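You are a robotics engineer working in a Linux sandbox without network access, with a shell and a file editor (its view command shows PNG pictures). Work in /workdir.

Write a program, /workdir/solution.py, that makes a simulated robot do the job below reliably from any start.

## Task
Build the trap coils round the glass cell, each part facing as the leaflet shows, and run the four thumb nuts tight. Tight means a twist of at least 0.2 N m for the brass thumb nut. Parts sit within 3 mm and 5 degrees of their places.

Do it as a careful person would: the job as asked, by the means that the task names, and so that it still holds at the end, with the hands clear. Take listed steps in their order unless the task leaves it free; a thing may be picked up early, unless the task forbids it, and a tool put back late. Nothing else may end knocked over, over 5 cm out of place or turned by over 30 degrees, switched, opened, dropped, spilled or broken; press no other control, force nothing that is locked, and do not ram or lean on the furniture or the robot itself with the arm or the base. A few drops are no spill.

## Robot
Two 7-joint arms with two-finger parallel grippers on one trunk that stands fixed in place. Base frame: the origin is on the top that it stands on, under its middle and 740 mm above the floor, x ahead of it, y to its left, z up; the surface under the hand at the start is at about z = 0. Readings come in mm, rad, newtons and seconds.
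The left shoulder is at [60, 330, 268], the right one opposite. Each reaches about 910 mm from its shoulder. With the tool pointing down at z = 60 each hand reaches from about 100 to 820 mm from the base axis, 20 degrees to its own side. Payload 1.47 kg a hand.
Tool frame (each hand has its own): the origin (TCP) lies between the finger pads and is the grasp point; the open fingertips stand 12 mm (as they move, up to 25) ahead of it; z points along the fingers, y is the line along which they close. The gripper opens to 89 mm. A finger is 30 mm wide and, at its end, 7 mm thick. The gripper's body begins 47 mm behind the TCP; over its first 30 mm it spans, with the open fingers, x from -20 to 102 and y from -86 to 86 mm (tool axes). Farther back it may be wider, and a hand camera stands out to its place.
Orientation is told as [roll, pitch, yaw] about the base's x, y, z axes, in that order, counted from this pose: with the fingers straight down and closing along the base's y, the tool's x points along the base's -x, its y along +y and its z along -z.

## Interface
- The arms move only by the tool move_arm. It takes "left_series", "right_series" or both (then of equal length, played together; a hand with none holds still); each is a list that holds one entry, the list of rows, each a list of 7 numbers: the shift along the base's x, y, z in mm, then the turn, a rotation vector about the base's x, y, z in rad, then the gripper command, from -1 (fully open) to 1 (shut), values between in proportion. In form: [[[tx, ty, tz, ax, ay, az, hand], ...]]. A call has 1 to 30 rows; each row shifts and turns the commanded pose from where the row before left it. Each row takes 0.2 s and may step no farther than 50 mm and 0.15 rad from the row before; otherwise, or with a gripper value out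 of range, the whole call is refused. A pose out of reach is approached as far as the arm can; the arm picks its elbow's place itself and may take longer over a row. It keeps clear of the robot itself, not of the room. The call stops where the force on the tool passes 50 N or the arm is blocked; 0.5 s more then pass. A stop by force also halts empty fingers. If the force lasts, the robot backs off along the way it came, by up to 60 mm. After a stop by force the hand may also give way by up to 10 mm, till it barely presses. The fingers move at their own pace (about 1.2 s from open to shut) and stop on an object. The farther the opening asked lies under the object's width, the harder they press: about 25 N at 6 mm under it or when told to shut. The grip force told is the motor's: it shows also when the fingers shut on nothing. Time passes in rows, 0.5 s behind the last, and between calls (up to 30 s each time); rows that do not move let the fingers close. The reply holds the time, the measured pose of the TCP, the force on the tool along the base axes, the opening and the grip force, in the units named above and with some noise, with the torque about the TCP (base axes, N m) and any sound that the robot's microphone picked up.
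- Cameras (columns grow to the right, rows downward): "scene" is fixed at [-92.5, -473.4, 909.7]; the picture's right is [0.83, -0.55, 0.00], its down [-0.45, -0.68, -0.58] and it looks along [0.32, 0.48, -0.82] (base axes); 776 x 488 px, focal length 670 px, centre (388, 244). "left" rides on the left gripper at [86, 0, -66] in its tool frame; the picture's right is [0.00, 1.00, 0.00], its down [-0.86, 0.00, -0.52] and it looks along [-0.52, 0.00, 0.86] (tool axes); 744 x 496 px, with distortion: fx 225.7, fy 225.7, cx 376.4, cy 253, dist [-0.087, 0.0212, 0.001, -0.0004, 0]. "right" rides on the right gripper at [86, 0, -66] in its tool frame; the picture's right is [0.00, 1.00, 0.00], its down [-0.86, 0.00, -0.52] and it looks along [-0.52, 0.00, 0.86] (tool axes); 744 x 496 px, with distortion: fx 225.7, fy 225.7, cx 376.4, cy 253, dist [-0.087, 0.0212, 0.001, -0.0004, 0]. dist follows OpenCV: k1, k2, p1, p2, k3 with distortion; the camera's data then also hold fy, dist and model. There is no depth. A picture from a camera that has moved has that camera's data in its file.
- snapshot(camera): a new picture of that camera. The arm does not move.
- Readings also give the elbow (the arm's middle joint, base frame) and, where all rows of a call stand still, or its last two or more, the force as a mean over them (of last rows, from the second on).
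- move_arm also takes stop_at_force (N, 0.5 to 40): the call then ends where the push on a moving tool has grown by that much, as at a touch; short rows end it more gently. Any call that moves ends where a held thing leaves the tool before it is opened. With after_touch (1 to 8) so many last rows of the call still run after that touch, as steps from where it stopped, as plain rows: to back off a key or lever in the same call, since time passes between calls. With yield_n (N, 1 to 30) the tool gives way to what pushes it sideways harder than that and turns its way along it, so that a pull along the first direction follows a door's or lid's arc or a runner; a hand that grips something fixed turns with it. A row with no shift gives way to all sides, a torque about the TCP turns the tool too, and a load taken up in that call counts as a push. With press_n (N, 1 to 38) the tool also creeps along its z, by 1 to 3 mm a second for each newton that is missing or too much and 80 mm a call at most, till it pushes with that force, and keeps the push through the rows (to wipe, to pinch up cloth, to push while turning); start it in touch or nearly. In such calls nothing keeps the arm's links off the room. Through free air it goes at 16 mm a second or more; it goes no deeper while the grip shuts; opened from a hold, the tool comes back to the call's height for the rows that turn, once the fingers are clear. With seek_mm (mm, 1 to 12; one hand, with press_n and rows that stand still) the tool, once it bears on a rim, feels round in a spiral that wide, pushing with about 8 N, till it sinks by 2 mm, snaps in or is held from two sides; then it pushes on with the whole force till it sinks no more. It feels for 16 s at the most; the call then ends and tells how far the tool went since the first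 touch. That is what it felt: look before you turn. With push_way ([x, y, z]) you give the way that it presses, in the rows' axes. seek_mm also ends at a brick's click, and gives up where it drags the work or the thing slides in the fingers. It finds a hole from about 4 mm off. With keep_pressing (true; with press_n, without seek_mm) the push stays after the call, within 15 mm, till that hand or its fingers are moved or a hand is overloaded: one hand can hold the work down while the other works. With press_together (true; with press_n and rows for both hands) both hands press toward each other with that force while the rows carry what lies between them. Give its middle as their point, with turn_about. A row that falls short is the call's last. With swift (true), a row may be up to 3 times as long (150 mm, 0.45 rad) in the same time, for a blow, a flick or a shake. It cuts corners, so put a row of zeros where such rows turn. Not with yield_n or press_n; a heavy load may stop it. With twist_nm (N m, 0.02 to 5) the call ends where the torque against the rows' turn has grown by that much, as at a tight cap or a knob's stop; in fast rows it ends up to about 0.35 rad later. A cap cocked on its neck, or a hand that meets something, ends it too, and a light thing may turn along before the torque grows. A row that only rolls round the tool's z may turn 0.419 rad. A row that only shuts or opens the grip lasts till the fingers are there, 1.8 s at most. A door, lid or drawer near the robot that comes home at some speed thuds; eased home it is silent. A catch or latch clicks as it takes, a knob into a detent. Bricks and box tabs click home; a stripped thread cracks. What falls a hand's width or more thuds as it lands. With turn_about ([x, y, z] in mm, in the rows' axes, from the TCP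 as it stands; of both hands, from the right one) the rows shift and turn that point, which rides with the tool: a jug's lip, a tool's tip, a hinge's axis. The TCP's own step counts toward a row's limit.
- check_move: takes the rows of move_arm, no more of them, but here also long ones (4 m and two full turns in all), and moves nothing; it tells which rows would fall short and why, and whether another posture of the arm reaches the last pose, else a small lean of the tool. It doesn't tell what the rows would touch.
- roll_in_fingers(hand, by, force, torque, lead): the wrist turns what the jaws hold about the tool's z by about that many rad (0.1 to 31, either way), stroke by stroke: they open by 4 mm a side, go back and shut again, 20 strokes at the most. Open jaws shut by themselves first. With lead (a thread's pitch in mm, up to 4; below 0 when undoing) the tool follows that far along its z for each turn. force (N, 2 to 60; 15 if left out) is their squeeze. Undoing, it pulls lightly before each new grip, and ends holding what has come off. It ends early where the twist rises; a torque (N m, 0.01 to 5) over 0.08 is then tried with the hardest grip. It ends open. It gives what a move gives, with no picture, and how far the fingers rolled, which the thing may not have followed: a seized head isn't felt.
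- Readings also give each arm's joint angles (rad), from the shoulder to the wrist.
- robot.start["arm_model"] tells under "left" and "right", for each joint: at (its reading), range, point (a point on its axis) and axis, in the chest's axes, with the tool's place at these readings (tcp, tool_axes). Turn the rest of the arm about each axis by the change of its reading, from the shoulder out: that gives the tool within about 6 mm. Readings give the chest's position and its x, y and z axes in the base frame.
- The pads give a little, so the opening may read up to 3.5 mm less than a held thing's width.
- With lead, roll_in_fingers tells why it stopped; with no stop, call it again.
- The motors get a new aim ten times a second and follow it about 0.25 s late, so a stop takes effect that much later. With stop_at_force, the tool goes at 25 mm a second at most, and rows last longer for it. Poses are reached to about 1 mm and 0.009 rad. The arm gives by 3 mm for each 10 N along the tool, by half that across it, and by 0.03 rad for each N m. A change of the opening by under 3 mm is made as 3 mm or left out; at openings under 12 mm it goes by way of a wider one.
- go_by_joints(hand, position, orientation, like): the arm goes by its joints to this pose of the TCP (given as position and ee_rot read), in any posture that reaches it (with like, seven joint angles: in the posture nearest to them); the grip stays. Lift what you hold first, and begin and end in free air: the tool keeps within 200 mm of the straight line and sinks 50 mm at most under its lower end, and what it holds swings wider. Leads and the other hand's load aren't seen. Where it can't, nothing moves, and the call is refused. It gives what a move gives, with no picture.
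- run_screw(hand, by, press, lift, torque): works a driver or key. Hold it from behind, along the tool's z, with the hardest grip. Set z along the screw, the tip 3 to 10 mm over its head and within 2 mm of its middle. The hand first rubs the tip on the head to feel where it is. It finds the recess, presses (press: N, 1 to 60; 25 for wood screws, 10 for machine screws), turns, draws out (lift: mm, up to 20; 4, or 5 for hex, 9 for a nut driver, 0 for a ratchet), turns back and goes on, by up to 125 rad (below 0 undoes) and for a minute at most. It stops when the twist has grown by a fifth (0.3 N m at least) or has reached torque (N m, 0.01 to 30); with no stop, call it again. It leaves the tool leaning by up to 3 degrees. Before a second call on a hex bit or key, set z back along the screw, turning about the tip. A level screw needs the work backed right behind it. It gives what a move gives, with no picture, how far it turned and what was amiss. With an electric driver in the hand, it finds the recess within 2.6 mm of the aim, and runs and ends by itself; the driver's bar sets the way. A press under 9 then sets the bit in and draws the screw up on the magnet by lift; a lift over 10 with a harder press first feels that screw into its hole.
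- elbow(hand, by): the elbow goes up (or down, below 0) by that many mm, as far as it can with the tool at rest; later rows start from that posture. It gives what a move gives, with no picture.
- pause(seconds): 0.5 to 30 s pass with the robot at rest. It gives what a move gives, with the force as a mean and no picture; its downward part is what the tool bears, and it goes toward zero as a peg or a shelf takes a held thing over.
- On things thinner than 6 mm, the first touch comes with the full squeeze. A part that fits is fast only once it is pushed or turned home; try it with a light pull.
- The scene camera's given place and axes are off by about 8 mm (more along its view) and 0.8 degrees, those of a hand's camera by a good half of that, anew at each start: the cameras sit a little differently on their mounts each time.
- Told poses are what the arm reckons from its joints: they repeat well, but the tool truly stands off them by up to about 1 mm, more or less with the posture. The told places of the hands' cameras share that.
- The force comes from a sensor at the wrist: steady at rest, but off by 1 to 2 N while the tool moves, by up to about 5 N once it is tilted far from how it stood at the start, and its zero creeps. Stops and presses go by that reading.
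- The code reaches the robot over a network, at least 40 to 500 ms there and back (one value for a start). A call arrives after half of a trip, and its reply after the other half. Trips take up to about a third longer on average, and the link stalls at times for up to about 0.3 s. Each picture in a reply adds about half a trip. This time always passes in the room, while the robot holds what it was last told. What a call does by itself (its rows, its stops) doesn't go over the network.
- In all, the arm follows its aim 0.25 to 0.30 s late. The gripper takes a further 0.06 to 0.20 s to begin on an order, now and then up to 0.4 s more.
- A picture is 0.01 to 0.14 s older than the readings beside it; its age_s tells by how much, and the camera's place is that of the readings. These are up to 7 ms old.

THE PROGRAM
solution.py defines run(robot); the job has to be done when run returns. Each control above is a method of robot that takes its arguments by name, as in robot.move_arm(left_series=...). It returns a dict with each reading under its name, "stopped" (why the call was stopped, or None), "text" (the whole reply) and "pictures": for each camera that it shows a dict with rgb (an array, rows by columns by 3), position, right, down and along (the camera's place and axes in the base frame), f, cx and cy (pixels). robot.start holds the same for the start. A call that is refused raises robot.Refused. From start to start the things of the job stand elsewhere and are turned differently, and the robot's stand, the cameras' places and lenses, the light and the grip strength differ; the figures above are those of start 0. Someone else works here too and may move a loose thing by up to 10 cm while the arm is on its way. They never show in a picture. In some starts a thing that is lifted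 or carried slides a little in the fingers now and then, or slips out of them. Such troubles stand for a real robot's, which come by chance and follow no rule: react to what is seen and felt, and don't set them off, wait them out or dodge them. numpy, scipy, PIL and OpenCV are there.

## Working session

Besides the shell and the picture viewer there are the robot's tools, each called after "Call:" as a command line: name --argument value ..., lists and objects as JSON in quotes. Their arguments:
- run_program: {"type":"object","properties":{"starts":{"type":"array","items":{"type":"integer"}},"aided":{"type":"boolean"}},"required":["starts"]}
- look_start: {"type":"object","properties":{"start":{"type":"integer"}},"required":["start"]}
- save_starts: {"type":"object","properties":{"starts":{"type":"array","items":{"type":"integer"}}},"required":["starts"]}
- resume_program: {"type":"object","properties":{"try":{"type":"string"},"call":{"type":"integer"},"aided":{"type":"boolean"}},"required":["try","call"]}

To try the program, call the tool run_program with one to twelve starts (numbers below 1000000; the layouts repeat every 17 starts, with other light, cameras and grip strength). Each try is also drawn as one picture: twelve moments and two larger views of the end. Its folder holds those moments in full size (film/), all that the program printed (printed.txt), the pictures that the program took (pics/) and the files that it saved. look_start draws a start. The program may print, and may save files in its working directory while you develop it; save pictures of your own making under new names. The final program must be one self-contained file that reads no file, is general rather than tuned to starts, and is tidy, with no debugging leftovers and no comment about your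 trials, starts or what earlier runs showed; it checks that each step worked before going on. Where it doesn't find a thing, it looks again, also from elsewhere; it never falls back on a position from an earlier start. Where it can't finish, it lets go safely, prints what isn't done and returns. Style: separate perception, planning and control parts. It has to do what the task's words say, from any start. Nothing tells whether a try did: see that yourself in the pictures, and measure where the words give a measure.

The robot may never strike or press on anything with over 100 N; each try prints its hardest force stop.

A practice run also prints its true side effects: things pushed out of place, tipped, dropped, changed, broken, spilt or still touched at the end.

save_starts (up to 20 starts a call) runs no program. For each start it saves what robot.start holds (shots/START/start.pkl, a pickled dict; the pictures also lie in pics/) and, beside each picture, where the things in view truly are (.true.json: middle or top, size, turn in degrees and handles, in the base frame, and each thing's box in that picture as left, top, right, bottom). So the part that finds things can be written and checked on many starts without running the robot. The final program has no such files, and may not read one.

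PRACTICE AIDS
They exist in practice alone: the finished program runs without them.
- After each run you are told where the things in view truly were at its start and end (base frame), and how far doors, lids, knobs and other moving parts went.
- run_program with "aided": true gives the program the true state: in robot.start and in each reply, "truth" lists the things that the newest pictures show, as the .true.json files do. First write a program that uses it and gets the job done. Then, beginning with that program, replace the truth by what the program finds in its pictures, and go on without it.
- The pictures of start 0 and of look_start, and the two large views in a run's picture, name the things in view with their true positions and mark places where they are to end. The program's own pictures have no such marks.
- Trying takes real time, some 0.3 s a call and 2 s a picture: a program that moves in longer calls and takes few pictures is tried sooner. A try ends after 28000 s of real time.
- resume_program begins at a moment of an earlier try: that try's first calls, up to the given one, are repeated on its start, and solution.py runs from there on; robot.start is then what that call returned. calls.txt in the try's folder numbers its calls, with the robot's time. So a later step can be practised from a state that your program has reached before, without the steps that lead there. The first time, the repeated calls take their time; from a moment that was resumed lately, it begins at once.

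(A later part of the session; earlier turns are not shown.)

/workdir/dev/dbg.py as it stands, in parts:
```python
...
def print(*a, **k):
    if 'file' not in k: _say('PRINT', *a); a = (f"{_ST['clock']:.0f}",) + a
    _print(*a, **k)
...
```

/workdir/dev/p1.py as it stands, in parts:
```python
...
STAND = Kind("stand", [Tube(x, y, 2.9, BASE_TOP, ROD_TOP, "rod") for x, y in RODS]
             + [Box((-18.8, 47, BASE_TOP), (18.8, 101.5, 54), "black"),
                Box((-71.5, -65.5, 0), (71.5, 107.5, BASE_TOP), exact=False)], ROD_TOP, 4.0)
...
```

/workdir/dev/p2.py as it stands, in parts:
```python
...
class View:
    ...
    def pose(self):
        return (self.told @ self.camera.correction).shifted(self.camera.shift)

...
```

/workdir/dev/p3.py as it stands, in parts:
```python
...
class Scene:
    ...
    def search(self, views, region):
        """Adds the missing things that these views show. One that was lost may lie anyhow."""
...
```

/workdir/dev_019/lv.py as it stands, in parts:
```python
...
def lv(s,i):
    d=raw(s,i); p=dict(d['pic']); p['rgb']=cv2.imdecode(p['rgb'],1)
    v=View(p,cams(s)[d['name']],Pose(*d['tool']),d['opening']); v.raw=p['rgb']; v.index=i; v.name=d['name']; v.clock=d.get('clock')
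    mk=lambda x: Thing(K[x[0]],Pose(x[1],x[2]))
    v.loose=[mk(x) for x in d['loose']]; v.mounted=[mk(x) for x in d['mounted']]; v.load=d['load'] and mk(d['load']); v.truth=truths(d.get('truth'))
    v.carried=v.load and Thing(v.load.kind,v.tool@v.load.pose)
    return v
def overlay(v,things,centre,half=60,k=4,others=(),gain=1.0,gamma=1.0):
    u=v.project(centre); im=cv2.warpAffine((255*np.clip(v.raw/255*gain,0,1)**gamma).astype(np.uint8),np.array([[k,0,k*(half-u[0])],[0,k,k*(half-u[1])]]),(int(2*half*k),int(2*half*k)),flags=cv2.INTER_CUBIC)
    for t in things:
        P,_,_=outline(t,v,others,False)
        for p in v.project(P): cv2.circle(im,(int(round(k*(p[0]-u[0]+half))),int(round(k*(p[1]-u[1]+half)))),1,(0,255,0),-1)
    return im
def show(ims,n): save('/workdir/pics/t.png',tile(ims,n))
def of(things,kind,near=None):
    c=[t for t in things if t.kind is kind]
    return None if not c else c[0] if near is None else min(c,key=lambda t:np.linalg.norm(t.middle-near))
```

```bash
cd /workdir; awk '$1>=1075 && $1<=1112' runs/020_start46/log.txt | cut -c1-170; echo ...; awk '$1>=1112 && $1<=1470' runs/020_start46/log.txt | grep -E "TRY|refit|view|SLIDE|INSERT|grip|review" | cut -c1-170 | head -80
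```

```text
 1076.2 c859   grip 37.0 r p[403.99  89.76 138.9 ] F[-0.3 -1.  -1. ] w37.2 tw2.55
 1078.9 c863   view 60 r p[404.19  90.76 184.1 ] F[-0.4 -1.2 -1.1] w37.2 tw2.59
 1078.9 c863   refit inspect thumb nut q0.63 d[-0.06 -0.06  5.12] r[ 0.  0. -0.]
 1078.9 c864 MOVE thumb nut [ 562.82 -217.82    7.5 ] arm -1 seat from t0 w25.2 roll0.00 lean 0 0 twist 1.4 3.3 D439
 1086.8 c866   lower 99.8 r p[ 562.49 -216.94   99.6 ] F[-0.4 -0.7 -0.9] w37.2 tw0.96
 1087.7 c868   view 61 r p[ 562.39 -217.04   99.6 ] F[-0.5 -0.5 -0.7] w37.2 tw0.96
 1087.7 c868   review *thumb nut [-0.22 -0.97] q0.72
 1090.9 c869   settle 1 miss 0.26 r p[ 562.59 -218.34   42.4 ] F[-0.2 -1.  -0.7] w37.2 tw0.89
 1092.2 c870   lower 31.1 r p[ 562.49 -218.34   30.8 ] F[-0.4 -1.2 -0.9] w37.2 tw0.87
 1093.2 c871   lower 28.1 r p[ 562.49 -218.34   27.7 ] F[-0.4 -0.9 -0.8] w37.2 tw0.87
 1094.4 c872   grip 0.0 r p[ 562.39 -218.34   27.7 ] F[-0.4 -0.7 -0.7] w26.0 tw0.87
 1101.8 c876   view 62 r p[399.79 169.06 162.3 ] F[-0.3 -0.8 -1.8] w25.7 tw2.76
 1101.8 c876   refit carry thumb nut q0.74 d[0.67 0.07 0.  ] r[ 0.07  0.4  -0.2 ]
 1101.8 c876   refit present stand q0.40 d[-0.73 -6.05  0.  ] r[  0.     0.   -40.58]
 1101.8 c876 INSERT thumb nut seated [401.75 172.48 138.2 ] entry 141.1
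 1104.6 c878   settle 2 miss 0.21 r p[405.89 170.06 143.7 ] F[ 0.  -0.8 -1.8] w25.7 tw2.76
 1106.1 c879   lower 134.1 r p[406.09 170.26 141.4 ] F[-0.6 -1.1 -0.8] w25.7 tw2.76 STOP
 1107.8 c881   bear 141.30 r p[406.19 170.36 141.4 ] F[-0.2 -1.  -0.9] w25.7 tw2.76
 1107.8 c881   TRY sound [406.17 170.13 141.06] sunk -0.24
 1110.7 c884   settle 2 miss 0.13 r p[402.09 173.26 144.1 ] F[-0.1 -0.8 -1.7] w25.7 tw2.76
...
 1114.0 c887   TRY feel [402.13 173.27 141.33] sunk 0.13
 1122.2 c895   TRY feel [401.48 172.04 141.33] sunk 0.23
 1133.5 c906   TRY feel [402.79 174.51 141.33] sunk 0.13
 1140.4 c913   TRY feel [402.86 172.09 141.33] sunk 0.23
 1150.6 c923   TRY feel [400.74 173.22 141.33] sunk 0.43
 1157.7 c930   TRY feel [403.52 173.33 141.33] sunk -0.07
 1164.7 c937   TRY feel [401.4  174.45 141.33] sunk 0.23
 1176.0 c948   TRY feel [400.82 170.8  141.33] sunk 0.43
 1183.1 c955   TRY feel [403.45 175.75 141.33] sunk 0.23
 1186.5 c960   view 63 r p[401.49 173.06 162.4 ] F[ 0.1 -0.7 -1.6] w25.1 tw2.80
 1186.5 c960   refit carry thumb nut q0.71 d[-0.82  0.18 -0.  ] r[ 0.1  -0.39  0.38]
 1186.5 c960   refit present stand q0.17 d[ 0. -0.  0.] r[0. 0. 0.]
 1186.5 c960 INSERT thumb nut seated [401.97 173.28 138.2 ] entry 141.1
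 1193.7 c966   TRY sound [406.38 170.92 141.07] sunk -0.13
 1200.7 c973   TRY feel [402.31 173.99 141.23] sunk 0.23
 1207.9 c980   TRY feel [401.65 172.76 141.23] sunk 0.13
 1217.0 c989   TRY feel [402.97 175.23 141.23] sunk -0.07
 1223.0 c995   TRY feel [403.04 172.81 141.23] sunk 0.03
 1234.3 c1006   TRY feel [400.92 173.94 141.23] sunk 0.23
 1244.7 c1016   TRY feel [403.7  174.05 141.23] sunk 0.23
 1250.7 c1022   TRY feel [401.58 175.18 141.23] sunk 0.03
 1256.8 c1028   TRY feel [400.99 171.52 141.23] sunk 0.13
 1266.1 c1036   TRY feel [403.63 176.46 141.23] sunk 5.13
 1266.1 c1036   SLIDE True -2.23
 1267.7 c1037   grip 37.0 r p[403.49 177.16 136.1 ] F[ 0.1 -1.2 -1.1] w37.2 tw2.83
 1270.4 c1041   view 64 r p[403.29 176.76 184.1 ] F[ 0.  -1.2 -1. ] w37.2 tw2.87
 1270.4 c1041   refit inspect thumb nut q0.10 d[-0.11  0.03 -0.24] r[ 0.  0. -0.]
 1275.4 c1044   view 65 r p[416.39 148.16 189.8 ] F[-0.1 -1.1 -1.1] w88.7 tw0.91
 1280.0 c1047   view 66 r p[397.99 166.46 190.2 ] F[-0.2 -1.1 -0.8] w88.7 tw2.72
 1284.9 c1050   view 67 r p[371.79 177.26 189.9 ] F[-0.4 -0.7 -1.4] w88.7 tw4.65
 1284.9 c1050   refit inspect thumb nut q0.10 d[0.61 0.4  0.7 ] r[ 0.  0. -0.]
 1297.9 c1055   view 68 l p[399.59 223.9  220.5 ] F[ 1.4 -0.1 -0.6] w88.7 tw5.69
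 1302.8 c1058   view 69 l p[447.39 151.4  220.  ] F[ 1.3  0.  -0.6] w88.7 tw3.87
 1307.5 c1061   view 70 l p[363.59 142.7  220.6 ] F[ 1.5 -0.2 -0.4] w88.7 tw2.18
 1312.5 c1064   view 71 l p[318.99 108.9  220.8 ] F[ 1.6 -0.3 -0.5] w88.7 tw2.18
 1317.2 c1067   view 72 l p[403.19 104.6  220.6 ] F[ 1.7 -0.4 -0.4] w88.7 tw3.86
 1322.0 c1070   view 73 l p[366.89 183.5  220.4 ] F[ 1.5 -0.4 -0.2] w88.7 tw5.65
 1333.7 c1074   view 74 l p[399.79 150.5  300.8 ] F[ 1.4 -0.3 -0.4] w88.7 tw1.49
 1338.3 c1077   view 75 l p[299.89 110.4  300.  ] F[ 1.5 -0.4 -0.5] w88.7 tw3.15
 1342.4 c1080   view 76 l p[279.89 150.3  300.  ] F[ 1.4 -0.3 -0.5] w88.7 tw4.46
 1347.0 c1083   view 77 l p[329.89 480.2  300.4 ] F[ 1.4 -0.4 -0.6] w88.7 tw4.00
 1350.5 c1086   view 78 l p[330.19 480.1  301.  ] F[ 1.5 -0.2 -0.8] w88.7 tw5.05
 1354.8 c1089   view 79 l p[420.59 450.2  300.2 ] F[ 1.6 -0.3 -0.6] w88.7 tw6.09
 1366.9 c1093   view 80 r p[ 399.29 -149.34  299.8 ] F[-0.3 -1.3 -1.2] w88.7 tw5.08
 1371.6 c1096   view 81 r p[ 299.49 -109.64  299.9 ] F[-0.3 -0.9 -0.9] w88.7 tw3.52
 1375.7 c1099   view 82 r p[ 279.59 -149.24  299.8 ] F[-0.1 -1.5 -1.1] w88.7 tw2.17
 1380.3 c1102   view 83 r p[ 329.39 -479.34  299.7 ] F[-0.4 -1.3 -1.3] w88.7 tw2.58
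 1383.8 c1105   view 84 r p[ 330.29 -479.14  299.8 ] F[-0.4 -1.  -1.3] w88.7 tw1.53
 1388.2 c1108   view 85 r p[ 420.09 -449.04  299.9 ] F[-0.7 -1.1 -1. ] w88.7 tw0.32
 1413.6 c1114   view 86 l p[ 293.49 -149.6   104.3 ] F[ 2.3 -0.4 -1. ] w36.9 tw3.68
 1413.6 c1114   review *thumb nut [-0.6  -0.26] q0.60
 1421.2 c1118   grip 0.0 l p[ 291.99 -149.7    30.9 ] F[ 2.3 -0.6 -0.6] w25.7 tw3.76
 1427.1 c1122   view 87 l p[256.89 -93.5  166.9 ] F[ 1.9 -0.3 -0.9] w25.7 tw3.92
 1427.1 c1122   refit carry thumb nut q0.84 d[-0.25 -0.28  0.14] r[ -0.74 111.84   0.82]
 1437.5 c1126   grip 37.0 l p[258.59 -96.5   30.2 ] F[ 2.  -0.4 -0.6] w36.9 tw4.05
 1444.6 c1132   view 88 l p[254.99 -89.6   99.7 ] F[ 2.1 -0.2 -0.6] w36.9 tw4.07
 1444.6 c1132   review *thumb nut [ 0.57 -0.93] q0.78
 1451.3 c1136   grip 0.0 l p[255.29 -90.5   28.4 ] F[ 2.1 -0.2 -0.4] w25.1 tw4.09
 1456.7 c1140   view 89 l p[401.89 173.1  163.5 ] F[ 2.  -0.2 -1.1] w25.1 tw3.97
 1456.7 c1140   refit carry thumb nut q0.84 d[-0.34 -0.14  0.56] r[ 1.51 19.77 -0.25]
 1456.7 c1140   refit present stand q0.33 d[-8.78  4.82  0.  ] r[  0.     0.   -64.14]
 1456.7 c1140 INSERT thumb nut seated [414.04 165.74 139.45] entry 142.4
 1462.7 c1144   TRY sound [411.56 161.4  142.38] sunk 4.98
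 1467.8 c1149   TRY feel [410.92 167.77 137.37] sunk 0.17
```

```bash
cd /workdir; awk '$1>=445 && $1<=520' runs/020_start46/log.txt | cut -c1-170 | head -50; echo ...; awk '$1>=520 && $1<=945' runs/020_start46/log.txt | grep -E "TRY|refit|view|SLIDE|INSERT|grip|review" | cut -c1-150 | head -80
```

```text
  448.9 c292 MOVE blue coil [183.25  53.18   9.5 ] arm 1 seat from t0 w30.7 roll0.00 lean 0 0 twist 2.9 5.3 D220
  456.4 c294   lower 99.6 l p[156.29  50.7   99.8 ] F[ 0.7 -0.2  0.3] w41.2 tw2.53
  457.2 c296   view 44 l p[156.29  50.9   99.6 ] F[ 0.7 -0.2  0.3] w41.2 tw2.53
  457.2 c296   review copper plate [0. 0.] q0.73 | *blue coil [ 0.15 -0.15] q0.77
  460.4 c297   settle 1 miss 0.15 l p[156.49  50.5   46.  ] F[ 0.7 -0.2  0.4] w41.2 tw2.59
  461.8 c298   lower 30.1 l p[156.49  50.1   30.2 ] F[ 0.7 -0.1  0.4] w41.2 tw2.64
  463.0 c299   lower 27.1 l p[156.19  50.2   26.4 ] F[ 0.8 -0.2  0.2] w41.2 tw2.66
  464.5 c300   grip 0.0 l p[156.29  50.1   26.5 ] F[ 1.3 -0.4  0.7] w33.5 tw2.66
  472.6 c304   view 45 l p[388.69 128.2  161.2 ] F[ 0.6 -0.1 -3.7] w33.5 tw4.86
  472.6 c304   refit carry blue coil q0.66 d[-0.14 -0.2  -0.5 ] r[ 0.91 -0.09 -0.25]
  472.6 c304   refit present stand q0.39 d[1.03 2.19 0.  ] r[   0.     0.  -115.2]
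  472.6 c304 INSERT blue coil seated [387.59 123.5  104.03] entry 125.2
  481.3 c311   settle 7 miss 0.88 l p[388.19 123.4  127.7 ] F[ 0.6  0.1 -3.7] w33.5 tw4.79
  482.6 c312   lower 118.2 l p[388.49 123.4  126.7 ] F[ 0.8 -0.1 -3.2] w33.5 tw4.79 STOP
  484.2 c314   bear 126.60 l p[387.59 123.4  126.5 ] F[ 0.7  0.2 -3.4] w33.5 tw4.79
  484.2 c314   TRY feel [387.59 123.5  125.23] sunk -1.37
  486.9 c317   settle 2 miss 0.20 l p[387.49 122.2  127.8 ] F[ 0.7  0.  -3.8] w33.5 tw4.80
  488.2 c318   lower 118.2 l p[387.49 122.1  126.7 ] F[ 0.8  0.  -2.9] w33.5 tw4.80 STOP
  489.9 c320   bear 126.50 l p[387.19 122.5  126.6 ] F[ 0.1  0.1 -1.9] w33.5 tw4.80
  489.9 c320   TRY feel [387.49 122.11 125.23] sunk -1.27
  491.5 c322   settle 1 miss 0.17 l p[387.49 125.   128.3 ] F[ 0.8 -0.1 -3.8] w33.5 tw4.79
  492.8 c323   lower 118.2 l p[387.89 124.5  126.6 ] F[ 0.5 -0.1 -2.8] w33.5 tw4.79 STOP
  494.5 c325   bear 126.60 l p[387.59 124.7  126.9 ] F[ 0.8 -0.2 -1.9] w33.5 tw4.79
  494.5 c325   TRY feel [387.68 124.9  125.23] sunk -1.37
  496.1 c327   settle 1 miss 0.23 l p[388.59 122.5  128.7 ] F[ 0.8 -0.1 -3.6] w33.5 tw4.80
  497.5 c328   lower 118.2 l p[388.69 122.6  126.7 ] F[ 0.7  0.1 -2.9] w33.5 tw4.80 STOP
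  499.2 c330   bear 126.80 l p[388.19 122.7  126.8 ] F[ 0.9  0.1 -3.3] w33.5 tw4.80
  499.2 c330   TRY feel [388.74 122.72 125.23] sunk -1.57
  503.0 c334   settle 3 miss 0.23 l p[386.49 122.9  127.6 ] F[ 0.6  0.  -3.9] w33.5 tw4.80
  504.2 c335   lower 118.2 l p[386.49 122.6  126.6 ] F[ 0.5  0.  -3.2] w33.5 tw4.80 STOP
  505.9 c337   bear 126.60 l p[386.29 122.9  126.6 ] F[ 1.  -0.3 -2.5] w33.5 tw4.80
  505.9 c337   TRY feel [386.34 122.89 125.23] sunk -1.37
  513.8 c345   settle 7 miss 0.39 l p[388.39 124.2  128.3 ] F[ 0.6 -0.1 -3.7] w33.5 tw4.80
  515.2 c346   lower 118.2 l p[388.99 123.3  126.7 ] F[ 0.4  0.  -2.5] w33.5 tw4.80 STOP
  516.9 c348   bear 126.70 l p[388.29 124.   126.7 ] F[ 0.8 -0.4 -2.2] w33.5 tw4.80
  516.9 c348   TRY feel [388.83 124.12 125.23] sunk -1.47
  519.6 c351   settle 2 miss 0.28 l p[386.59 124.2  128.  ] F[ 0.8 -0.1 -4. ] w33.5 tw4.81
...
  522.6 c354   TRY feel [386.44 124.28 125.23] sunk -1.27
  530.3 c362   TRY feel [387.39 120.71 125.23] sunk -1.17
  537.4 c369   TRY feel [387.78 126.3  125.23] sunk -1.37
  540.9 c374   view 46 l p[387.59 123.1  161.3 ] F[ 0.7 -0.1 -3.7] w33.5 tw4.80
  540.9 c374   refit carry blue coil q0.70 d[ 0.3  -0.31 -0.07] r[ 1.13  1.08 -0.38]
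  540.9 c374   refit present stand q0.30 d[-0. -0.  0.] r[ 0.    0.   -0.04]
  540.9 c374 INSERT blue coil seated [387.84 123.21 103.99] entry 125.2
  552.4 c384   TRY feel [387.84 123.21 125.19] sunk -1.31
  563.3 c395   TRY feel [387.75 121.81 125.19] sunk -1.21
  572.1 c404   TRY feel [387.94 124.6  125.19] sunk -1.31
  578.9 c411   TRY feel [388.99 122.42 125.19] sunk -1.31
  589.8 c422   TRY feel [386.6  122.59 125.19] sunk -1.31
  599.6 c432   TRY feel [389.09 123.82 125.19] sunk -1.41
  610.6 c443   TRY feel [386.7  123.99 125.19] sunk -1.31
  615.1 c448   TRY feel [387.65 120.41 125.19] sunk -1.31
  624.3 c457   TRY feel [388.04 126.   125.19] sunk -1.21
  635.3 c468   TRY feel [388.89 121.03 125.19] sunk -1.11
  645.3 c478   TRY feel [386.5  121.2  125.19] sunk -1.11
  656.1 c489   TRY feel [389.19 125.22 125.19] sunk -1.41
  665.0 c498   TRY feel [386.79 125.39 125.19] sunk -1.21
  670.7 c504   TRY feel [390.24 123.04 125.19] sunk -1.11
  676.5 c510   TRY feel [385.45 123.37 125.19] sunk -1.11
  684.6 c518   TRY feel [388.8  119.63 125.19] sunk -0.71
  695.6 c529   TRY feel [386.4  119.8  125.19] sunk -0.71
  706.7 c540   TRY feel [389.29 126.61 125.19] sunk -1.11
  713.5 c547   TRY feel [386.89 126.78 125.19] sunk -1.21
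  717.1 c552   view 47 l p[387.99 123.3  161.1 ] F[ 0.9  0.  -3.8] w33.5 tw4.84
  717.1 c552   refit carry blue coil q0.70 d[-0.04  0.32  0.07] r[0.34 1.44 1.76]
  717.1 c552   refit present stand q0.26 d[-0.  0.  0.] r[ 0.    0.   -0.02]
  717.1 c552 INSERT blue coil seated [387.53 123.35 104.07] entry 125.3
  722.3 c556   TRY feel [387.53 123.35 125.27] sunk -1.03
  733.2 c567   TRY feel [387.43 121.95 125.27] sunk -0.93
  744.2 c578   TRY feel [387.62 124.74 125.27] sunk -1.03
  748.9 c583   TRY feel [389.82 121.79 125.27] sunk -1.13
  753.6 c588   TRY feel [385.04 122.11 125.27] sunk -0.73
  764.8 c599   TRY feel [390.02 124.58 125.27] sunk -0.93
  769.4 c604   TRY feel [385.23 124.91 125.27] sunk -1.03
  774.4 c609   TRY feel [387.24 119.16 125.27] sunk -0.43
  785.6 c620   TRY feel [387.81 127.54 125.27] sunk -1.03
  792.6 c627   TRY feel [389.73 120.39 125.27] sunk -0.63
  803.5 c638   TRY feel [384.94 120.72 125.27] sunk -0.73
  814.6 c649   TRY feel [390.11 125.98 125.27] sunk -1.03
  825.8 c660   TRY feel [385.32 126.31 125.27] sunk -0.73
  836.9 c671   TRY feel [388.39 118.38 125.27] sunk -0.03
  847.8 c682   TRY feel [385.99 118.54 125.27] sunk 0.07
  855.0 c689   TRY feel [389.06 128.15 125.27] sunk -0.93
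  859.6 c694   TRY feel [386.66 128.32 125.27] sunk -1.03
  869.1 c703   TRY feel [387.14 117.76 125.27] sunk -0.13
  874.3 c708   TRY feel [387.91 128.93 125.27] sunk -0.93
  879.6 c713   TRY feel [389.63 118.99 125.27] sunk -0.43
  886.4 c720   TRY feel [384.84 119.32 125.27] sunk -0.83
  893.5 c725   view 48 l p[390.09 302.4  161.  ] F[ 1.1 -0.5 -4.4] w33.5 tw3.07
  893.5 c725   refit carry blue coil q0.68 d[-0.32 -0.21 -0.64] r[ 0.5  -0.74 -5.85]
  903.3 c729   grip 41.0 l p[390.09 302.5   26.4 ] F[ 1.1 -0.5 -0.7] w41.5 tw3.20
  913.0 c735   view 49 l p[416.99 329.    99.6 ] F[ 1.  -0.5 -0.5] w41.5 tw1.55
  913.0 c735   review *blue coil [ 0.32 -0.06] q0.77
  921.0 c740   grip 0.0 l p[417.29 328.4   26.9 ] F[0.3 0.4 0.7] w30.4 tw1.57
  928.3 c744   view 50 l p[362.39 151.5  161.8 ] F[ 1.2 -0.5 -4.5] w30.4 tw3.38
  928.3 c744   refit carry blue coil q0.63 d[-0.   -0.28 -0.17] r[-0.43  0.19  1.7 ]
  928.3 c744   refit present stand q0.39 d[-1.93 -2.66  0.  ] r[  0.     0.   109.33]
  928.3 c744 INSERT blue coil seated [362.18 154.35 104.74] entry 125.9
  936.3 c750   TRY feel [362.18 154.35 125.94] sunk 6.44
  939.0 c752   SLIDE True 0.26
  940.3 c753   grip 41.0 l p[362.49 154.1  105.3 ] F[ 1.1 -0.5 -0.7] w41.2 tw3.52
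  943.2 c757   view 51 l p[362.39 154.7  184.  ] F[ 1.2 -0.5 -0.8] w41.2 tw3.47
  943.2 c757   refit inspect blue coil q0.65 d[-0.03  0.03  0.08] r[ 0.    0.   -0.51]
```

```bash
cd /workdir; cat > /tmp/a.py <<'E'
exec(open('/workdir/dev/lv.py').read())
ims=[]
for i in (20,40,45,50,62,89):
    v=lv(46,i); st=of(v.loose,STAND); tr=of(v.truth,STAND)
    print(i, st.pose.t, math.degrees(st.pose.yaw), tr and (tr.pose.t, math.degrees(tr.pose.yaw)))
v0=lv(46,20); st0=of(v0.loose,STAND)
for i in (45,62):
    v=lv(46,i); st=of(v.loose,STAND)
    oth=v.loose+v.mounted+[v.carried]
    ims.append(overlay(v,[st0],st.pose.t+[0,0,70],half=130,k=3,others=oth))
show(ims,2)
E
python3 /tmp/a.py; for s in 34 39 40 44 46 48 49 50; do echo == $s; grep "present stand" runs/020_start$s/log.txt | awk '{printf "%s ", $6} END{print ""}'; grep "present stand" runs/020_start$s/log.txt | grep -vE "d\[ ?-?0\.[0-9]* +-?0\.[0-9]* +-?0\. *\]" | cut -c1-120; done
```

```text
20 [362.15 127.5   -0.  ] -177.60381126479552 (array([361.27, 128.99,   0.  ]), -178.0)
40 [362.19 127.53   0.  ] -177.5619631958618 (array([361.27, 128.99,   0.  ]), -178.0)
45 [361.45 127.31   0.  ] -177.63790069170082 (array([361.27, 128.99,   0.  ]), -178.0)
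50 [360.51 125.08   0.  ] 175.75828599466752 (array([361.27, 128.99,   0.  ]), -178.0)
62 [361.74 127.38   0.  ] -177.59777288749248 (array([360.9 , 128.97,  -0.  ]), -177.0)
89 [362.22 133.46   0.  ] -179.92309808991445 (array([360.9 , 128.97,  -0.  ]), -177.0)
== 34
q0.81 q0.49 q0.55 q0.47 q0.55 q0.50 q0.59 q0.42 q0.60 q0.35 q0.65 q0.39 q0.51 
== 39
q0.70 q0.51 q0.58 q0.52 q0.52 q0.45 q0.61 q0.53 q0.46 q0.37 q0.36 q0.33 q0.58 
== 40
q0.75 q0.58 q0.54 q0.55 q0.58 q0.52 q0.54 q0.56 q0.55 q0.32 q0.29 q0.47 q0.35 
== 44

== 46
q0.74 q0.56 q0.58 q0.56 q0.55 q0.42 q0.57 q0.39 q0.30 q0.26 q0.39 q0.76 q0.30 q0.41 q0.40 q0.17 q0.33 q0.37 q0.40 q0.37 q0.41 q0.42 q0.33 q0.38 q0.36 q0.36 q0.38 q0.41 q0.38 q0.41 q0.33 
  472.6 c304   refit present stand q0.39 d[1.03 2.19 0.  ] r[   0.     0.  -115.2]
  928.3 c744   refit present stand q0.39 d[-1.93 -2.66  0.  ] r[  0.     0.   109.33]
 1101.8 c876   refit present stand q0.40 d[-0.73 -6.05  0.  ] r[  0.     0.   -40.58]
 1456.7 c1140   refit present stand q0.33 d[-8.78  4.82  0.  ] r[  0.     0.   -64.14]
 2282.5 c1784   refit present stand q0.33 d[14.54 -1.27  0.  ] r[  0.     0.   244.51]
== 48
q0.80 q0.47 q0.53 q0.64 q0.60 q0.48 q0.59 q0.47 q0.50 q0.39 q0.35 q0.45 q0.45 
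== 49
q0.76 q0.50 q0.50 q0.56 q0.61 q0.52 q0.60 q0.57 q0.64 q0.52 q0.40 q0.49 q0.37 q0.31 q0.17 
 1604.5 c916   refit present stand q0.37 d[-3.42 -0.04 -0.  ] r[  0.     0.   -42.67]
== 50
q0.80 q0.68 q0.62 q0.55 q0.56 q0.47 q0.55 q0.55 q0.43 q0.44 q0.28 q0.40 q0.32 
 1106.4 c485   refit present stand q0.43 d[1.46 0.78 0.  ] r[ 0.    0.   15.29]
```

View /workdir/pics/t.png

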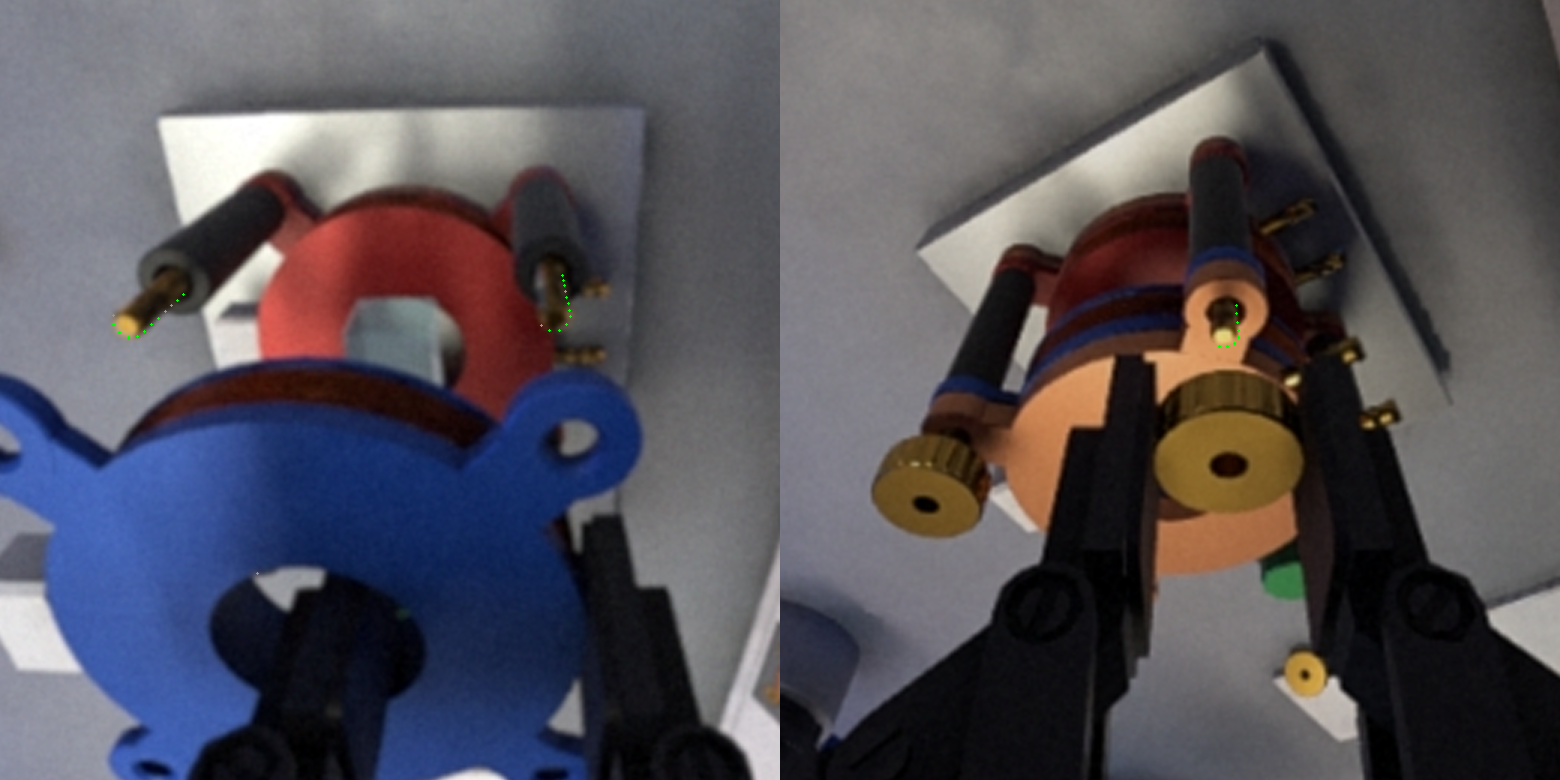

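```bash
cd /workdir; cat > /tmp/st.py <<'E'
import sys,re,glob
for f in sorted(glob.glob(f'/workdir/runs/{sys.argv[1]}_start*/log.txt')):
    print('==',f.split('/')[-2]); cur=None; out=[]
    for l in open(f):
        m=re.search(r'INSERT (.*) seated',l)
        if m: out.append([m.group(1).split()[-1][:4]+':']); 
        m=re.search(r'TRY (\w+) .* sunk (\S+)',l)
        if m: out[-1].append(('s' if m.group(1)=='sound' else '')+f'{float(m.group(2)):.1f}')
        m=re.search(r'(SLIDE|NESTLE) (\w+) (\S+)(.*)',l)
        if m: out[-1].append(f'>{m.group(2)[0]}{float(m.group(3)):.1f}'+(m.group(4).replace(' moved ','') if m.group(1)=='NESTLE' else ''))
    print(' | '.join(' '.join(o if len(o)<12 else o[:5]+[f'..{len(o)}..']+o[-3:]) for o in out))
E
python3 /tmp/st.py 020
```

```text
== 020_start34
plat: 6.7 >T0.1 | coil: 7.2 >T0.3 | cell: s-0.0 0.2 3.2 >T-0.1[-0.07  3.53 -2.7 ] | spac: s-0.1 1.4 6.5 >T-0.3 | spac: s0.0 1.7 7.3 >T-0.3 | spac: s-0.8 1.3 6.7 >T-0.4 | spac: s-0.7 1.5 6.8 >T0.1 | coil: 6.8 >T0.6 | plat: 6.7 >T0.2 | nut: s-0.9 3.1 >T-0.2 | nut: s-0.9 1.0 3.2 >T-0.3 | nut: s-0.6 3.1 >T-0.2 | nut: s-0.4 2.8 >T-0.0
== 020_start39
plat: 6.8 >T0.5 | coil: 7.6 >T0.5 | cell: s-0.1 3.0 >T-0.3[-0.15  2.33 -2.8 ] | spac: s-0.3 1.8 6.8 >T-0.4 | spac: s0.1 1.7 6.9 >T0.1 | spac: s-0.8 0.3 1.8 0.0 1.4 1.4 0.1 0.0 7.2 >T-0.0 | spac: s-0.4 6.8 >T0.1 | coil: 7.1 >T0.3 | plat: 7.7 >T0.2 | nut: s-0.2 0.8 3.4 >T-0.5 | nut: s-1.9 0.8 3.4 >T-0.5 | nut: s-1.0 0.9 3.0 >T-0.1 | nut: s-0.5 3.5 >T-0.6
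== 020_start40
plat: 6.8 >T-0.4 | coil: 7.4 >T0.6 | cell: s0.1 3.0 >T-0.3[ 0.22  5.2  -3.2 ] | spac: s-0.2 1.2 7.0 >T0.3 | spac: s-0.2 1.2 7.0 >T-0.0 | spac: s-0.6 1.3 7.1 >T-0.2 | spac: s-0.6 7.8 >T0.0 | coil: 6.6 >T-0.9 | plat: 6.9 >T-0.7 | nut: s-0.3 1.0 3.0 >T-0.1 | nut: s-0.9 0.9 3.1 >T-0.2 | nut: s-0.6 1.0 3.1 >T-0.2 | nut: s-0.9 0.9 3.0 >T-0.1
== 020_start44

== 020_start46
plat: 7.2 >T0.4 | coil: 7.0 >T0.4 | cell: s0.2 3.2 >T-0.4[ 0.05  1.3  -3.1 ] | spac: s-0.6 7.0 >T0.1 | spac: s0.1 7.2 >T-0.1 | spac: s0.1 7.3 >T0.1 | spac: s-0.7 7.0 >T-0.2 | coil: -1.4 -1.3 -1.4 -1.6 -1.4 -1.5 -1.3 -1.2 -1.4 | coil: -1.3 -1.2 -1.3 -1.3 ..20.. -0.7 -1.1 -1.2 | coil: -1.0 -0.9 -1.0 -1.1 ..22.. -0.9 -0.4 -0.8 | coil: 6.4 >T0.3 | plat: 7.2 >T-0.6 | nut: s-0.8 0.9 2.5 >T0.4 | nut: s-0.3 3.1 >T-0.2 | nut: s-0.2 0.1 0.2 0.1 0.2 0.4 -0.1 0.2 0.4 0.2 | nut: s-0.1 0.2 0.1 -0.1 ..12.. 0.1 5.1 >T-2.2 | nut: s5.0 0.2 0.2 0.5 0.5 0.5 0.8 0.8 -4.4 | nut: s4.8 -0.2 0.1 -0.0 ..18.. 0.5 0.4 -4.6 | nut: s4.7 0.0 0.1 0.2 0.3 0.3 0.3 0.2 -4.6 | nut: s5.8 -0.9 -0.8 -0.5 -0.5 -0.7 -0.5 -0.5 -5.7 | nut: s6.5 | nut: s7.4 | nut: s6.3 | nut: s6.9 | nut: s6.7 | nut: s6.5 | nut: s6.6 | nut: s6.3 | nut: s5.3 -4.0 | nut: s-11.8 6.4 >T-3.5
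== 020_start48
plat: 7.2 >T0.2 | coil: 7.4 >T-0.0 | cell: s-0.1 3.1 >T-0.2[-0.34  2.41 -2.9 ] | spac: s-0.5 3.0 6.2 >T-0.1 | spac: s-0.4 7.2 >T0.1 | spac: s-0.3 6.6 >T0.1 | spac: s-0.3 6.7 >T0.1 | coil: 7.7 >T0.1 | plat: | nut: s-0.8 1.0 2.8 >T0.1 | nut: s-0.5 1.1 3.1 >T-0.1 | nut: s-0.6 0.2 3.1 >T-0.2 | nut: s-0.6 3.8 >T-1.0
== 020_start49
plat: 1.2 2.0 -1.3 1.9 6.1 >T1.1 | coil: 7.2 >T1.3 | cell: s-0.1 3.0 >T-0.1[-0.02  4.9  -2.9 ] | spac: s-0.4 7.8 >T-0.2 | spac: s1.6 0.2 6.9 >T0.0 | spac: s0.7 0.0 0.9 0.1 0.0 -0.2 -0.1 -0.3 1.6 0.1 | spac: s0.6 0.5 0.9 0.1 ..19.. 0.2 7.2 >T-0.3 | spac: s0.3 0.4 6.5 >T-0.0 | coil: 6.9 >T1.7 | plat: 6.7 >T1.0 | nut: s0.3 -0.1 0.6 0.1 0.9 0.2 0.4 0.1 2.9 >T-0.0 | nut: s-1.9 3.2 >T-0.3 | nut: s-0.3 0.0 0.1 0.0 0.0 0.2 0.2 0.0 0.1 0.3 | nut: s-0.1 0.2 0.1 0.1 ..16.. 0.9 5.8 >T-2.8 | nut: s-1.4 0.1 0.2 0.9 0.0 -0.1 0.0 3.0 >T-0.1
== 020_start50
plat: 6.9 >T-0.1 | coil: 7.3 >T0.6 | cell: s-0.1 3.1 >T-0.4[-0.36  2.18 -3.1 ] | spac: s-0.2 7.2 >T0.0 | spac: s2.3 6.9 >T0.3 | spac: s-0.8 6.2 >T-0.3 | spac: s-0.3 7.0 >T0.1 | coil: 7.2 >T-0.1 | plat: 9.3 >T2.2 | nut: s-0.3 2.9 >T0.0 | nut: s-0.4 2.8 >T0.1 | nut: s-0.3 3.0 >T-0.1 | nut: s-0.9 0.5 3.0 >T-0.1
```

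```bash
cd /workdir; grep -E "MOVE|PRINT|SEARCH|ODD|CHECK|SLIDE|inspect" runs/020_start49/log.txt | cut -c1-190 | awk '$1>1000' | head -90; echo; grep -E "MOVE|PRINT|SEARCH|ODD|CHECK" runs/020_start50/log.txt | cut -c1-230 | sed -n 2,40p
```

```text
 1039.0 c593   SLIDE True -0.30
 1044.6 c598   refit inspect spacer q0.66 d[-0.45  0.52  0.03] r[ 0.  0. -0.]
 1052.8 c600 MOVE spacer [247.12  71.27   8.96] arm -1 relay [240.   30.   -0.2] t0 from t90 w15.2 roll-0.00 lean 60 30 twist 3.0 2.3 D239
 1099.2 c619 MOVE spacer [240.48  30.3   28.8 ] arm 1 seat from t0 w15.2 roll-0.00 lean 0 0 twist 3.1 3.4 D277
 1163.1 c659   SLIDE True -0.02
 1168.7 c664   refit inspect spacer q0.69 d[-1.02  0.51  0.04] r[0. 0. 0.]
 1168.7 c665 MOVE blue coil [430.8   -3.49   9.5 ] arm 1 seat from t0 w30.7 roll0.00 lean 0 0 twist 2.0 4.0 D398
 1211.7 c687   SLIDE True 1.74
 1216.9 c692   refit inspect blue coil q0.67 d[0.57 0.07 0.31] r[ 0.    0.   -6.15]
 1216.9 c693 MOVE copper plate [279.55 400.64   4.  ] arm 1 seat from t0 w30.5 roll0.00 lean 0 0 twist 2.1 3.8 D177
 1261.9 c715   SLIDE True 0.96
 1267.1 c720   refit inspect copper plate q0.68 d[-0.27 -0.26  0.14] r[ 0.    0.   -2.19]
 1267.1 c721 MOVE thumb nut [ 171.22 -130.67    7.5 ] arm 1 seat from t0 w25.2 roll0.00 lean 0 0 twist 3.2 3.1 D398
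 1392.6 c808   SLIDE True -0.02
 1397.6 c813   refit inspect thumb nut q0.77 d[-0.02  0.49  6.41] r[ 0.  0. -0.]
 1397.6 c814 MOVE thumb nut [ 512.64 -185.74    7.5 ] arm 1 seat from t0 w25.2 roll0.00 lean 0 0 twist 3.2 3.1 D610
 1417.7 c823   ODD move_arm stopped in row 5 (left hand): the held thing left the tool; the commanded pose is now the measured one {}
 1417.7 c823 PRINT Thumb nut: it slipped out of the fingers.
 1444.8 c834 SEARCH [74, 75, 76] MISSING [] thumb nut [ 513. -185.    8.] t0
 1452.7 c836 MOVE thumb nut [ 512.56 -185.49    7.5 ] arm 1 seat from t0 w25.2 roll0.00 lean 0 0 twist 3.2 3.1 D610
 1506.8 c866   SLIDE True -0.30
 1512.5 c871   refit inspect thumb nut q0.71 d[-0.7  -0.37  5.48] r[ 0.  0. -0.]
 1517.9 c873 MOVE thumb nut [ 626.6  -130.61    7.5 ] arm -1 seat from t0 w25.2 roll0.00 lean 0 0 twist 1.8 3.1 D525
 1545.9 c886   ODD move_arm stopped in row 5 (right hand): the held thing left the tool; the commanded pose is now the measured one {'heard': 'thud'}
 1545.9 c886 PRINT Thumb nut: it slipped out of the fingers.
 1563.0 c896 SEARCH [81, 82, 83] MISSING [] thumb nut [546. -76.   8.] t0
 1563.0 c897 MOVE thumb nut [546.32 -75.92   7.5 ] arm -1 seat from t0 w25.2 roll0.00 lean 0 0 twist 0.8 3.1 D473
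 1847.5 c1098   SLIDE True -2.80
 1852.5 c1103   refit inspect thumb nut q0.05 d[ 0.55  0.03 -0.86] r[ 0.  0. -0.]
 1866.7 c1110   ODD move_arm None {'right hand out of reach, approached as far as the arm can': 'row 5 (row 5: the arm would meet the other arm; short by 2.0 mm and 0.07 rad)'}
 1866.7 c1110 PRINT One view is left out: the right hand was stopped on its way.
 1866.7 c1110   refit inspect thumb nut q0.10 d[1.24 0.38 0.89] r[0. 0. 0.]
 1866.7 c1110 PRINT Thumb nut: it is not on its seat.
 1893.8 c1121 SEARCH [90, 91, 92] MISSING ['thumb nut'] 
 1911.4 c1130 SEARCH [93, 94, 95] MISSING ['thumb nut'] 
 1991.1 c1168 SEARCH [96, 97, 98, 99, 100, 101, 102, 103, 104, 105, 106, 107] MISSING [] thumb nut [ 187. -124.   13.] t89
 1991.1 c1169 CHECK ['row 10, 11, 12, 13, 14, 15, 16, 17, 18, 19, 20, 21 (row 10: the arm would meet the other arm; short by 21.0 mm and 0.14 rad; another posture of the ar']
 1991.1 c1170 CHECK ['row 9, 10, 11, 12, 13, 14, 15, 16, 17, 18, 19 (row 9: the arm would meet the other arm; short by 4.0 mm and 0.017 rad; another posture of the arm reac']
 2009.3 c1172 MOVE thumb nut [ 97.2  166.73   7.5 ] arm 1 relay [150.  15.   0.] t0 from t0 w25.2 roll0.00 lean 15 15 twist 2.2 3.3 D124
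 2054.5 c1191 MOVE thumb nut [149.66  14.8    7.5 ] arm 1 seat from t0 w25.2 roll-0.00 lean 0 0 twist 3.1 3.1 D252
 2159.9 c1266   SLIDE True -0.11
 2165.0 c1271   refit inspect thumb nut q0.71 d[ 4.45 -3.84  7.91] r[-11.11  -2.45  -1.3 ]
 2182.8 c1280   refit inspect thumb nut q0.72 d[ 4.28 -3.28  6.78] r[-5.66 -2.44  0.04]
 2182.8 c1280 PRINT Thumb nut: it doesn't sit right.
 2182.8 c1281 MOVE thumb nut [178.87 131.83 119.28] arm 1 relay [180.  15.   0.] t0 from t0 w25.2 roll0.00 lean 0 0 twist 3.1 3.3 D194
 2202.6 c1293 PRINT Thumb nut: it is caught on the stand.
 2221.2 c1303 SEARCH [117, 118, 119] MISSING [] thumb nut [179. 132. 119.] t0
 2231.2 c1305 MOVE thumb nut [178.96 131.96 118.91] arm -1 relay [180.  15.   0.] t0 from t0 w25.2 roll-0.00 lean 0 0 twist 3.1 2.4 D418
 2255.1 c1319 PRINT Thumb nut: it is caught on the stand.
 2281.6 c1330 SEARCH [121, 122, 123] MISSING [] thumb nut [179. 132. 119.] t1
 2291.9 c1332 MOVE thumb nut [179.03 132.11 119.2 ] arm -1 relay [180.  15.   0.] t0 from t1 w25.2 roll0.00 lean 1 0 twist 2.6 2.4 D414
 2320.0 c1348 PRINT Thumb nut: it is caught on the stand.
 2346.2 c1359 SEARCH [125, 126, 127] MISSING [] thumb nut [179. 132. 119.] t1
 2346.2 c1360 MOVE thumb nut [178.94 132.01 119.18] arm 1 relay [180.  15.   0.] t0 from t1 w25.2 roll-0.00 lean 1 0 twist 1.8 3.3 D196
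 2369.3 c1373 PRINT Thumb nut: it is caught on the stand.
 2386.0 c1383 SEARCH [129, 130, 131] MISSING ['thumb nut'] 
 2404.2 c1392 SEARCH [132, 133, 134] MISSING ['thumb nut'] 
 2478.3 c1429 SEARCH [135, 136, 137, 138, 139, 140, 141, 142, 143, 144, 145, 146] MISSING ['thumb nut'] 
 2571.3 c1467 SEARCH [147, 148, 149, 150, 151, 152, 153, 154, 155, 156, 157, 158] MISSING ['thumb nut'] 
 2588.5 c1469 CHECK ['row 9, 10, 11, 12, 13, 14, 15, 16, 17, 18, 19, 20, 21, 22 (row 9: the arm would meet the other arm; short by 71.0 mm and 0.07 rad; another posture of ']
 2588.5 c1470 CHECK ['row 9, 10, 11, 12, 13, 14, 15, 16 (row 9: the arm would meet the other arm; short by 17.0 mm and 0.07 rad; another posture of the arm reaches the last']
 2597.1 c1472 MOVE thumb nut [ 187.22 -124.43   12.93] arm -1 relay [152.56 -70.57   5.03] t43 from t89 w25.2 roll0.00 lean 14 32 twist 2.3 3.0 D119
 2620.6 c1481   ODD move_arm stopped in row 5 (right hand): the held thing left the tool; the commanded pose is now the measured one {}
 2620.6 c1481 PRINT Thumb nut: it slipped out of the fingers.
 2639.1 c1491 SEARCH [160, 161, 162] MISSING ['thumb nut'] thumb nut [ 187. -126.   13.] t89
 2639.1 c1491 PRINT Thumb nut: there is no way to take it.
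 2639.1 c1491 PRINT Thumb nut: there is no way to take it.
 2639.1 c1491 PRINT Thumb nut: there is no way to take it.
 2639.1 c1491 PRINT Thumb nut: there is no way to take it.
 2639.1 c1491 PRINT Thumb nut: there is no way to take it.
 2639.1 c1491 PRINT Not finished, since all attempts with a thumb nut failed. Not done: mounting a thumb nut, mounting a thumb nut, making sure that 4 of the nuts are tight.

  126.4 c66 MOVE copper plate [427.18 331.8    4.  ] arm 1 seat from t0 w30.5 roll0.00 lean 0 0 twist 1.8 2.6 D265
  179.6 c97 MOVE red coil [ 168.65 -126.14    9.5 ] arm 1 seat from t0 w30.7 roll0.00 lean 0 0 twist 4.5 4.1 D367
  220.4 c123 MOVE glass cell [384.38   5.01  22.  ] arm 1 seat from t0 w30.0 roll0.00 lean 0 0 twist 2.3 4.0 D384
  295.9 c170 MOVE spacer [ 436.21 -334.11   28.8 ] arm -1 seat from t0 w15.2 roll0.00 lean 0 0 twist 3.2 3.2 D303
  335.7 c198 MOVE spacer [ 272.12 -233.25   28.8 ] arm -1 seat from t0 w15.2 roll0.00 lean 0 0 twist 3.2 3.6 D163
  392.2 c239 MOVE spacer [  63.85 -145.     28.8 ] arm -1 seat from t0 w15.2 roll0.00 lean 0 0 twist 2.9 3.4 D120
  403.4 c245   ODD move_arm None {'right hand out of reach, approached as far as the arm can': "row 1 (row 1: the arm would meet the robot's body; short by 5.0 mm and 0.0 rad)"}
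  404.3 c246 PRINT Spacer: it is out of reach.
  406.6 c248 MOVE spacer [  64.87 -145.24   28.8 ] arm -1 seat from t0 w15.2 roll0.00 lean 0 0 twist 2.4 3.6 D117
  488.8 c293 CHECK ["row 12, 13, 14, 15 (row 12: the arm would meet the robot's body; short by 13.0 mm and 0.052 rad; another posture of the arm reaches the last pose)"]
  508.2 c297 CHECK ['row 11, 12, 13, 14, 15 (row 11: the arm would meet the other arm; short by 144.0 mm and 0.314 rad; another posture of the arm reaches the last pose)']
  541.4 c301 CHECK ["row 12, 13, 14 (row 12: the arm would meet the robot's body; short by 19.0 mm and 0.017 rad; another posture of the arm reaches the last pose)"]
  541.4 c301 PRINT Spacer: there is no way to take it.
  571.4 c304 CHECK ["row 8, 9, 10, 11, 12, 13, 14, 15, 16, 17, 18, 19, 20, 21, 22, 23 (row 8: the arm would meet the robot's body; short by 27.0 mm and 0.087 rad; another "]
  571.4 c305 CHECK ["row 11, 12, 13, 14, 15, 16, 17, 18, 19, 20, 21, 22, 23, 24 (row 11: the arm would meet the robot's body; short by 36.0 mm and 0.227 rad; another postu"]
  605.8 c309 CHECK ['row 9, 10, 11, 12, 13, 14 (row 9: the arm would meet the other arm; short by 22.0 mm and 0.052 rad; another posture of the arm reaches the last pose)']
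  614.8 c311 CHECK ["row 11, 12, 13, 14, 15 (row 11: the arm would meet the robot's body; short by 20.0 mm and 0.052 rad; another posture of the arm reaches the last pose)"]
  682.9 c315 PRINT Spacer: there is no way to take it.
  702.2 c317 CHECK ['row 12, 13, 14, 15, 16, 17, 18 (row 12: the arm would meet the other arm; short by 75.0 mm and 0.017 rad; another posture of the arm reaches the last ']
  722.8 c320 CHECK ['row 9, 10, 11, 12, 13, 14, 15 (row 9: the arm would meet the other arm; short by 77.0 mm and 0.192 rad; another posture of the arm reaches the last po']
  743.3 c322 CHECK ["row 16, 17, 18, 19 (row 16: the arm would meet the robot's body; short by 15.0 mm and 0.297 rad; another posture of the arm reaches the last pose)"]
  743.3 c323 MOVE spacer [ -12.37 -238.75   28.8 ] arm -1 seat from t0 w15.2 roll0.00 lean 45 45 twist 0.2 4.0 D240
  769.8 c328 PRINT Spacer: things are no longer where they were.
  786.2 c336 SEARCH [46, 47] MISSING [] spacer [ -10. -238.   29.] t0
  808.4 c339 CHECK ['row 12, 13, 14, 15, 16, 17 (row 12: the arm would meet the other arm; short by 25.0 mm and 0.017 rad; another posture of the arm reaches the last pose']
  808.4 c340 CHECK ['row 10, 11, 12, 13, 14, 15, 16, 17, 21, 22, 23 (row 10: the arm would meet the other arm; short by 26.0 mm and 0.07 rad; another posture of the arm re']
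  840.1 c342 MOVE spacer [ -10.38 -238.23   28.8 ] arm -1 seat from t0 w15.2 roll0.00 lean 45 45 twist 0.2 3.6 D241
  900.1 c374 MOVE blue coil [ 315.39 -153.3     9.5 ] arm -1 seat from t0 w30.7 roll0.00 lean 0 0 twist 2.7 5.1 D222
  921.1 c385   ODD move_arm stopped in row 5 (right hand): the held thing left the tool; the commanded pose is now the measured one {'heard': 'thud'}
  921.1 c385 PRINT Blue coil: it slipped out of the fingers.
  925.0 c387   ODD move_arm None {'right hand out of reach, approached as far as the arm can': 'row 9 (row 9: joint 6, 7 at its end (1 is at the shoulder); short by 1.0 mm and 0.122 rad)'}
  925.0 c387 PRINT One view is left out: the right hand was stopped on its way.
  933.7 c393 SEARCH [52, 53] MISSING [] blue coil [ 310. -133.   10.] t0
  933.7 c394 CHECK ['row 9, 10, 11, 12, 13, 14, 15, 16 (row 9: joint 6, 7 at its end (1 is at the shoulder); short by 8.0 mm and 0.349 rad; another posture of the arm reac']
  933.7 c395 MOVE blue coil [ 309.75 -132.68    9.5 ] arm -1 seat from t0 w30.7 roll0.00 lean 0 0 twist 2.9 5.1 D235
  958.5 c405 PRINT Blue coil: the fingers didn't close on it.
  963.5 c407   ODD move_arm None {'right hand out of reach, approached as far as the arm can': 'row 8 (row 8: joint 6, 7 at its end (1 is at the shoulder); short by 1.0 mm and 0.122 rad)'}
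  963.5 c407 PRINT One view is left out: the right hand was stopped on its way.
  972.2 c413 SEARCH [55, 56] MISSING [] blue coil [ 227. -135.   10.] t0
```

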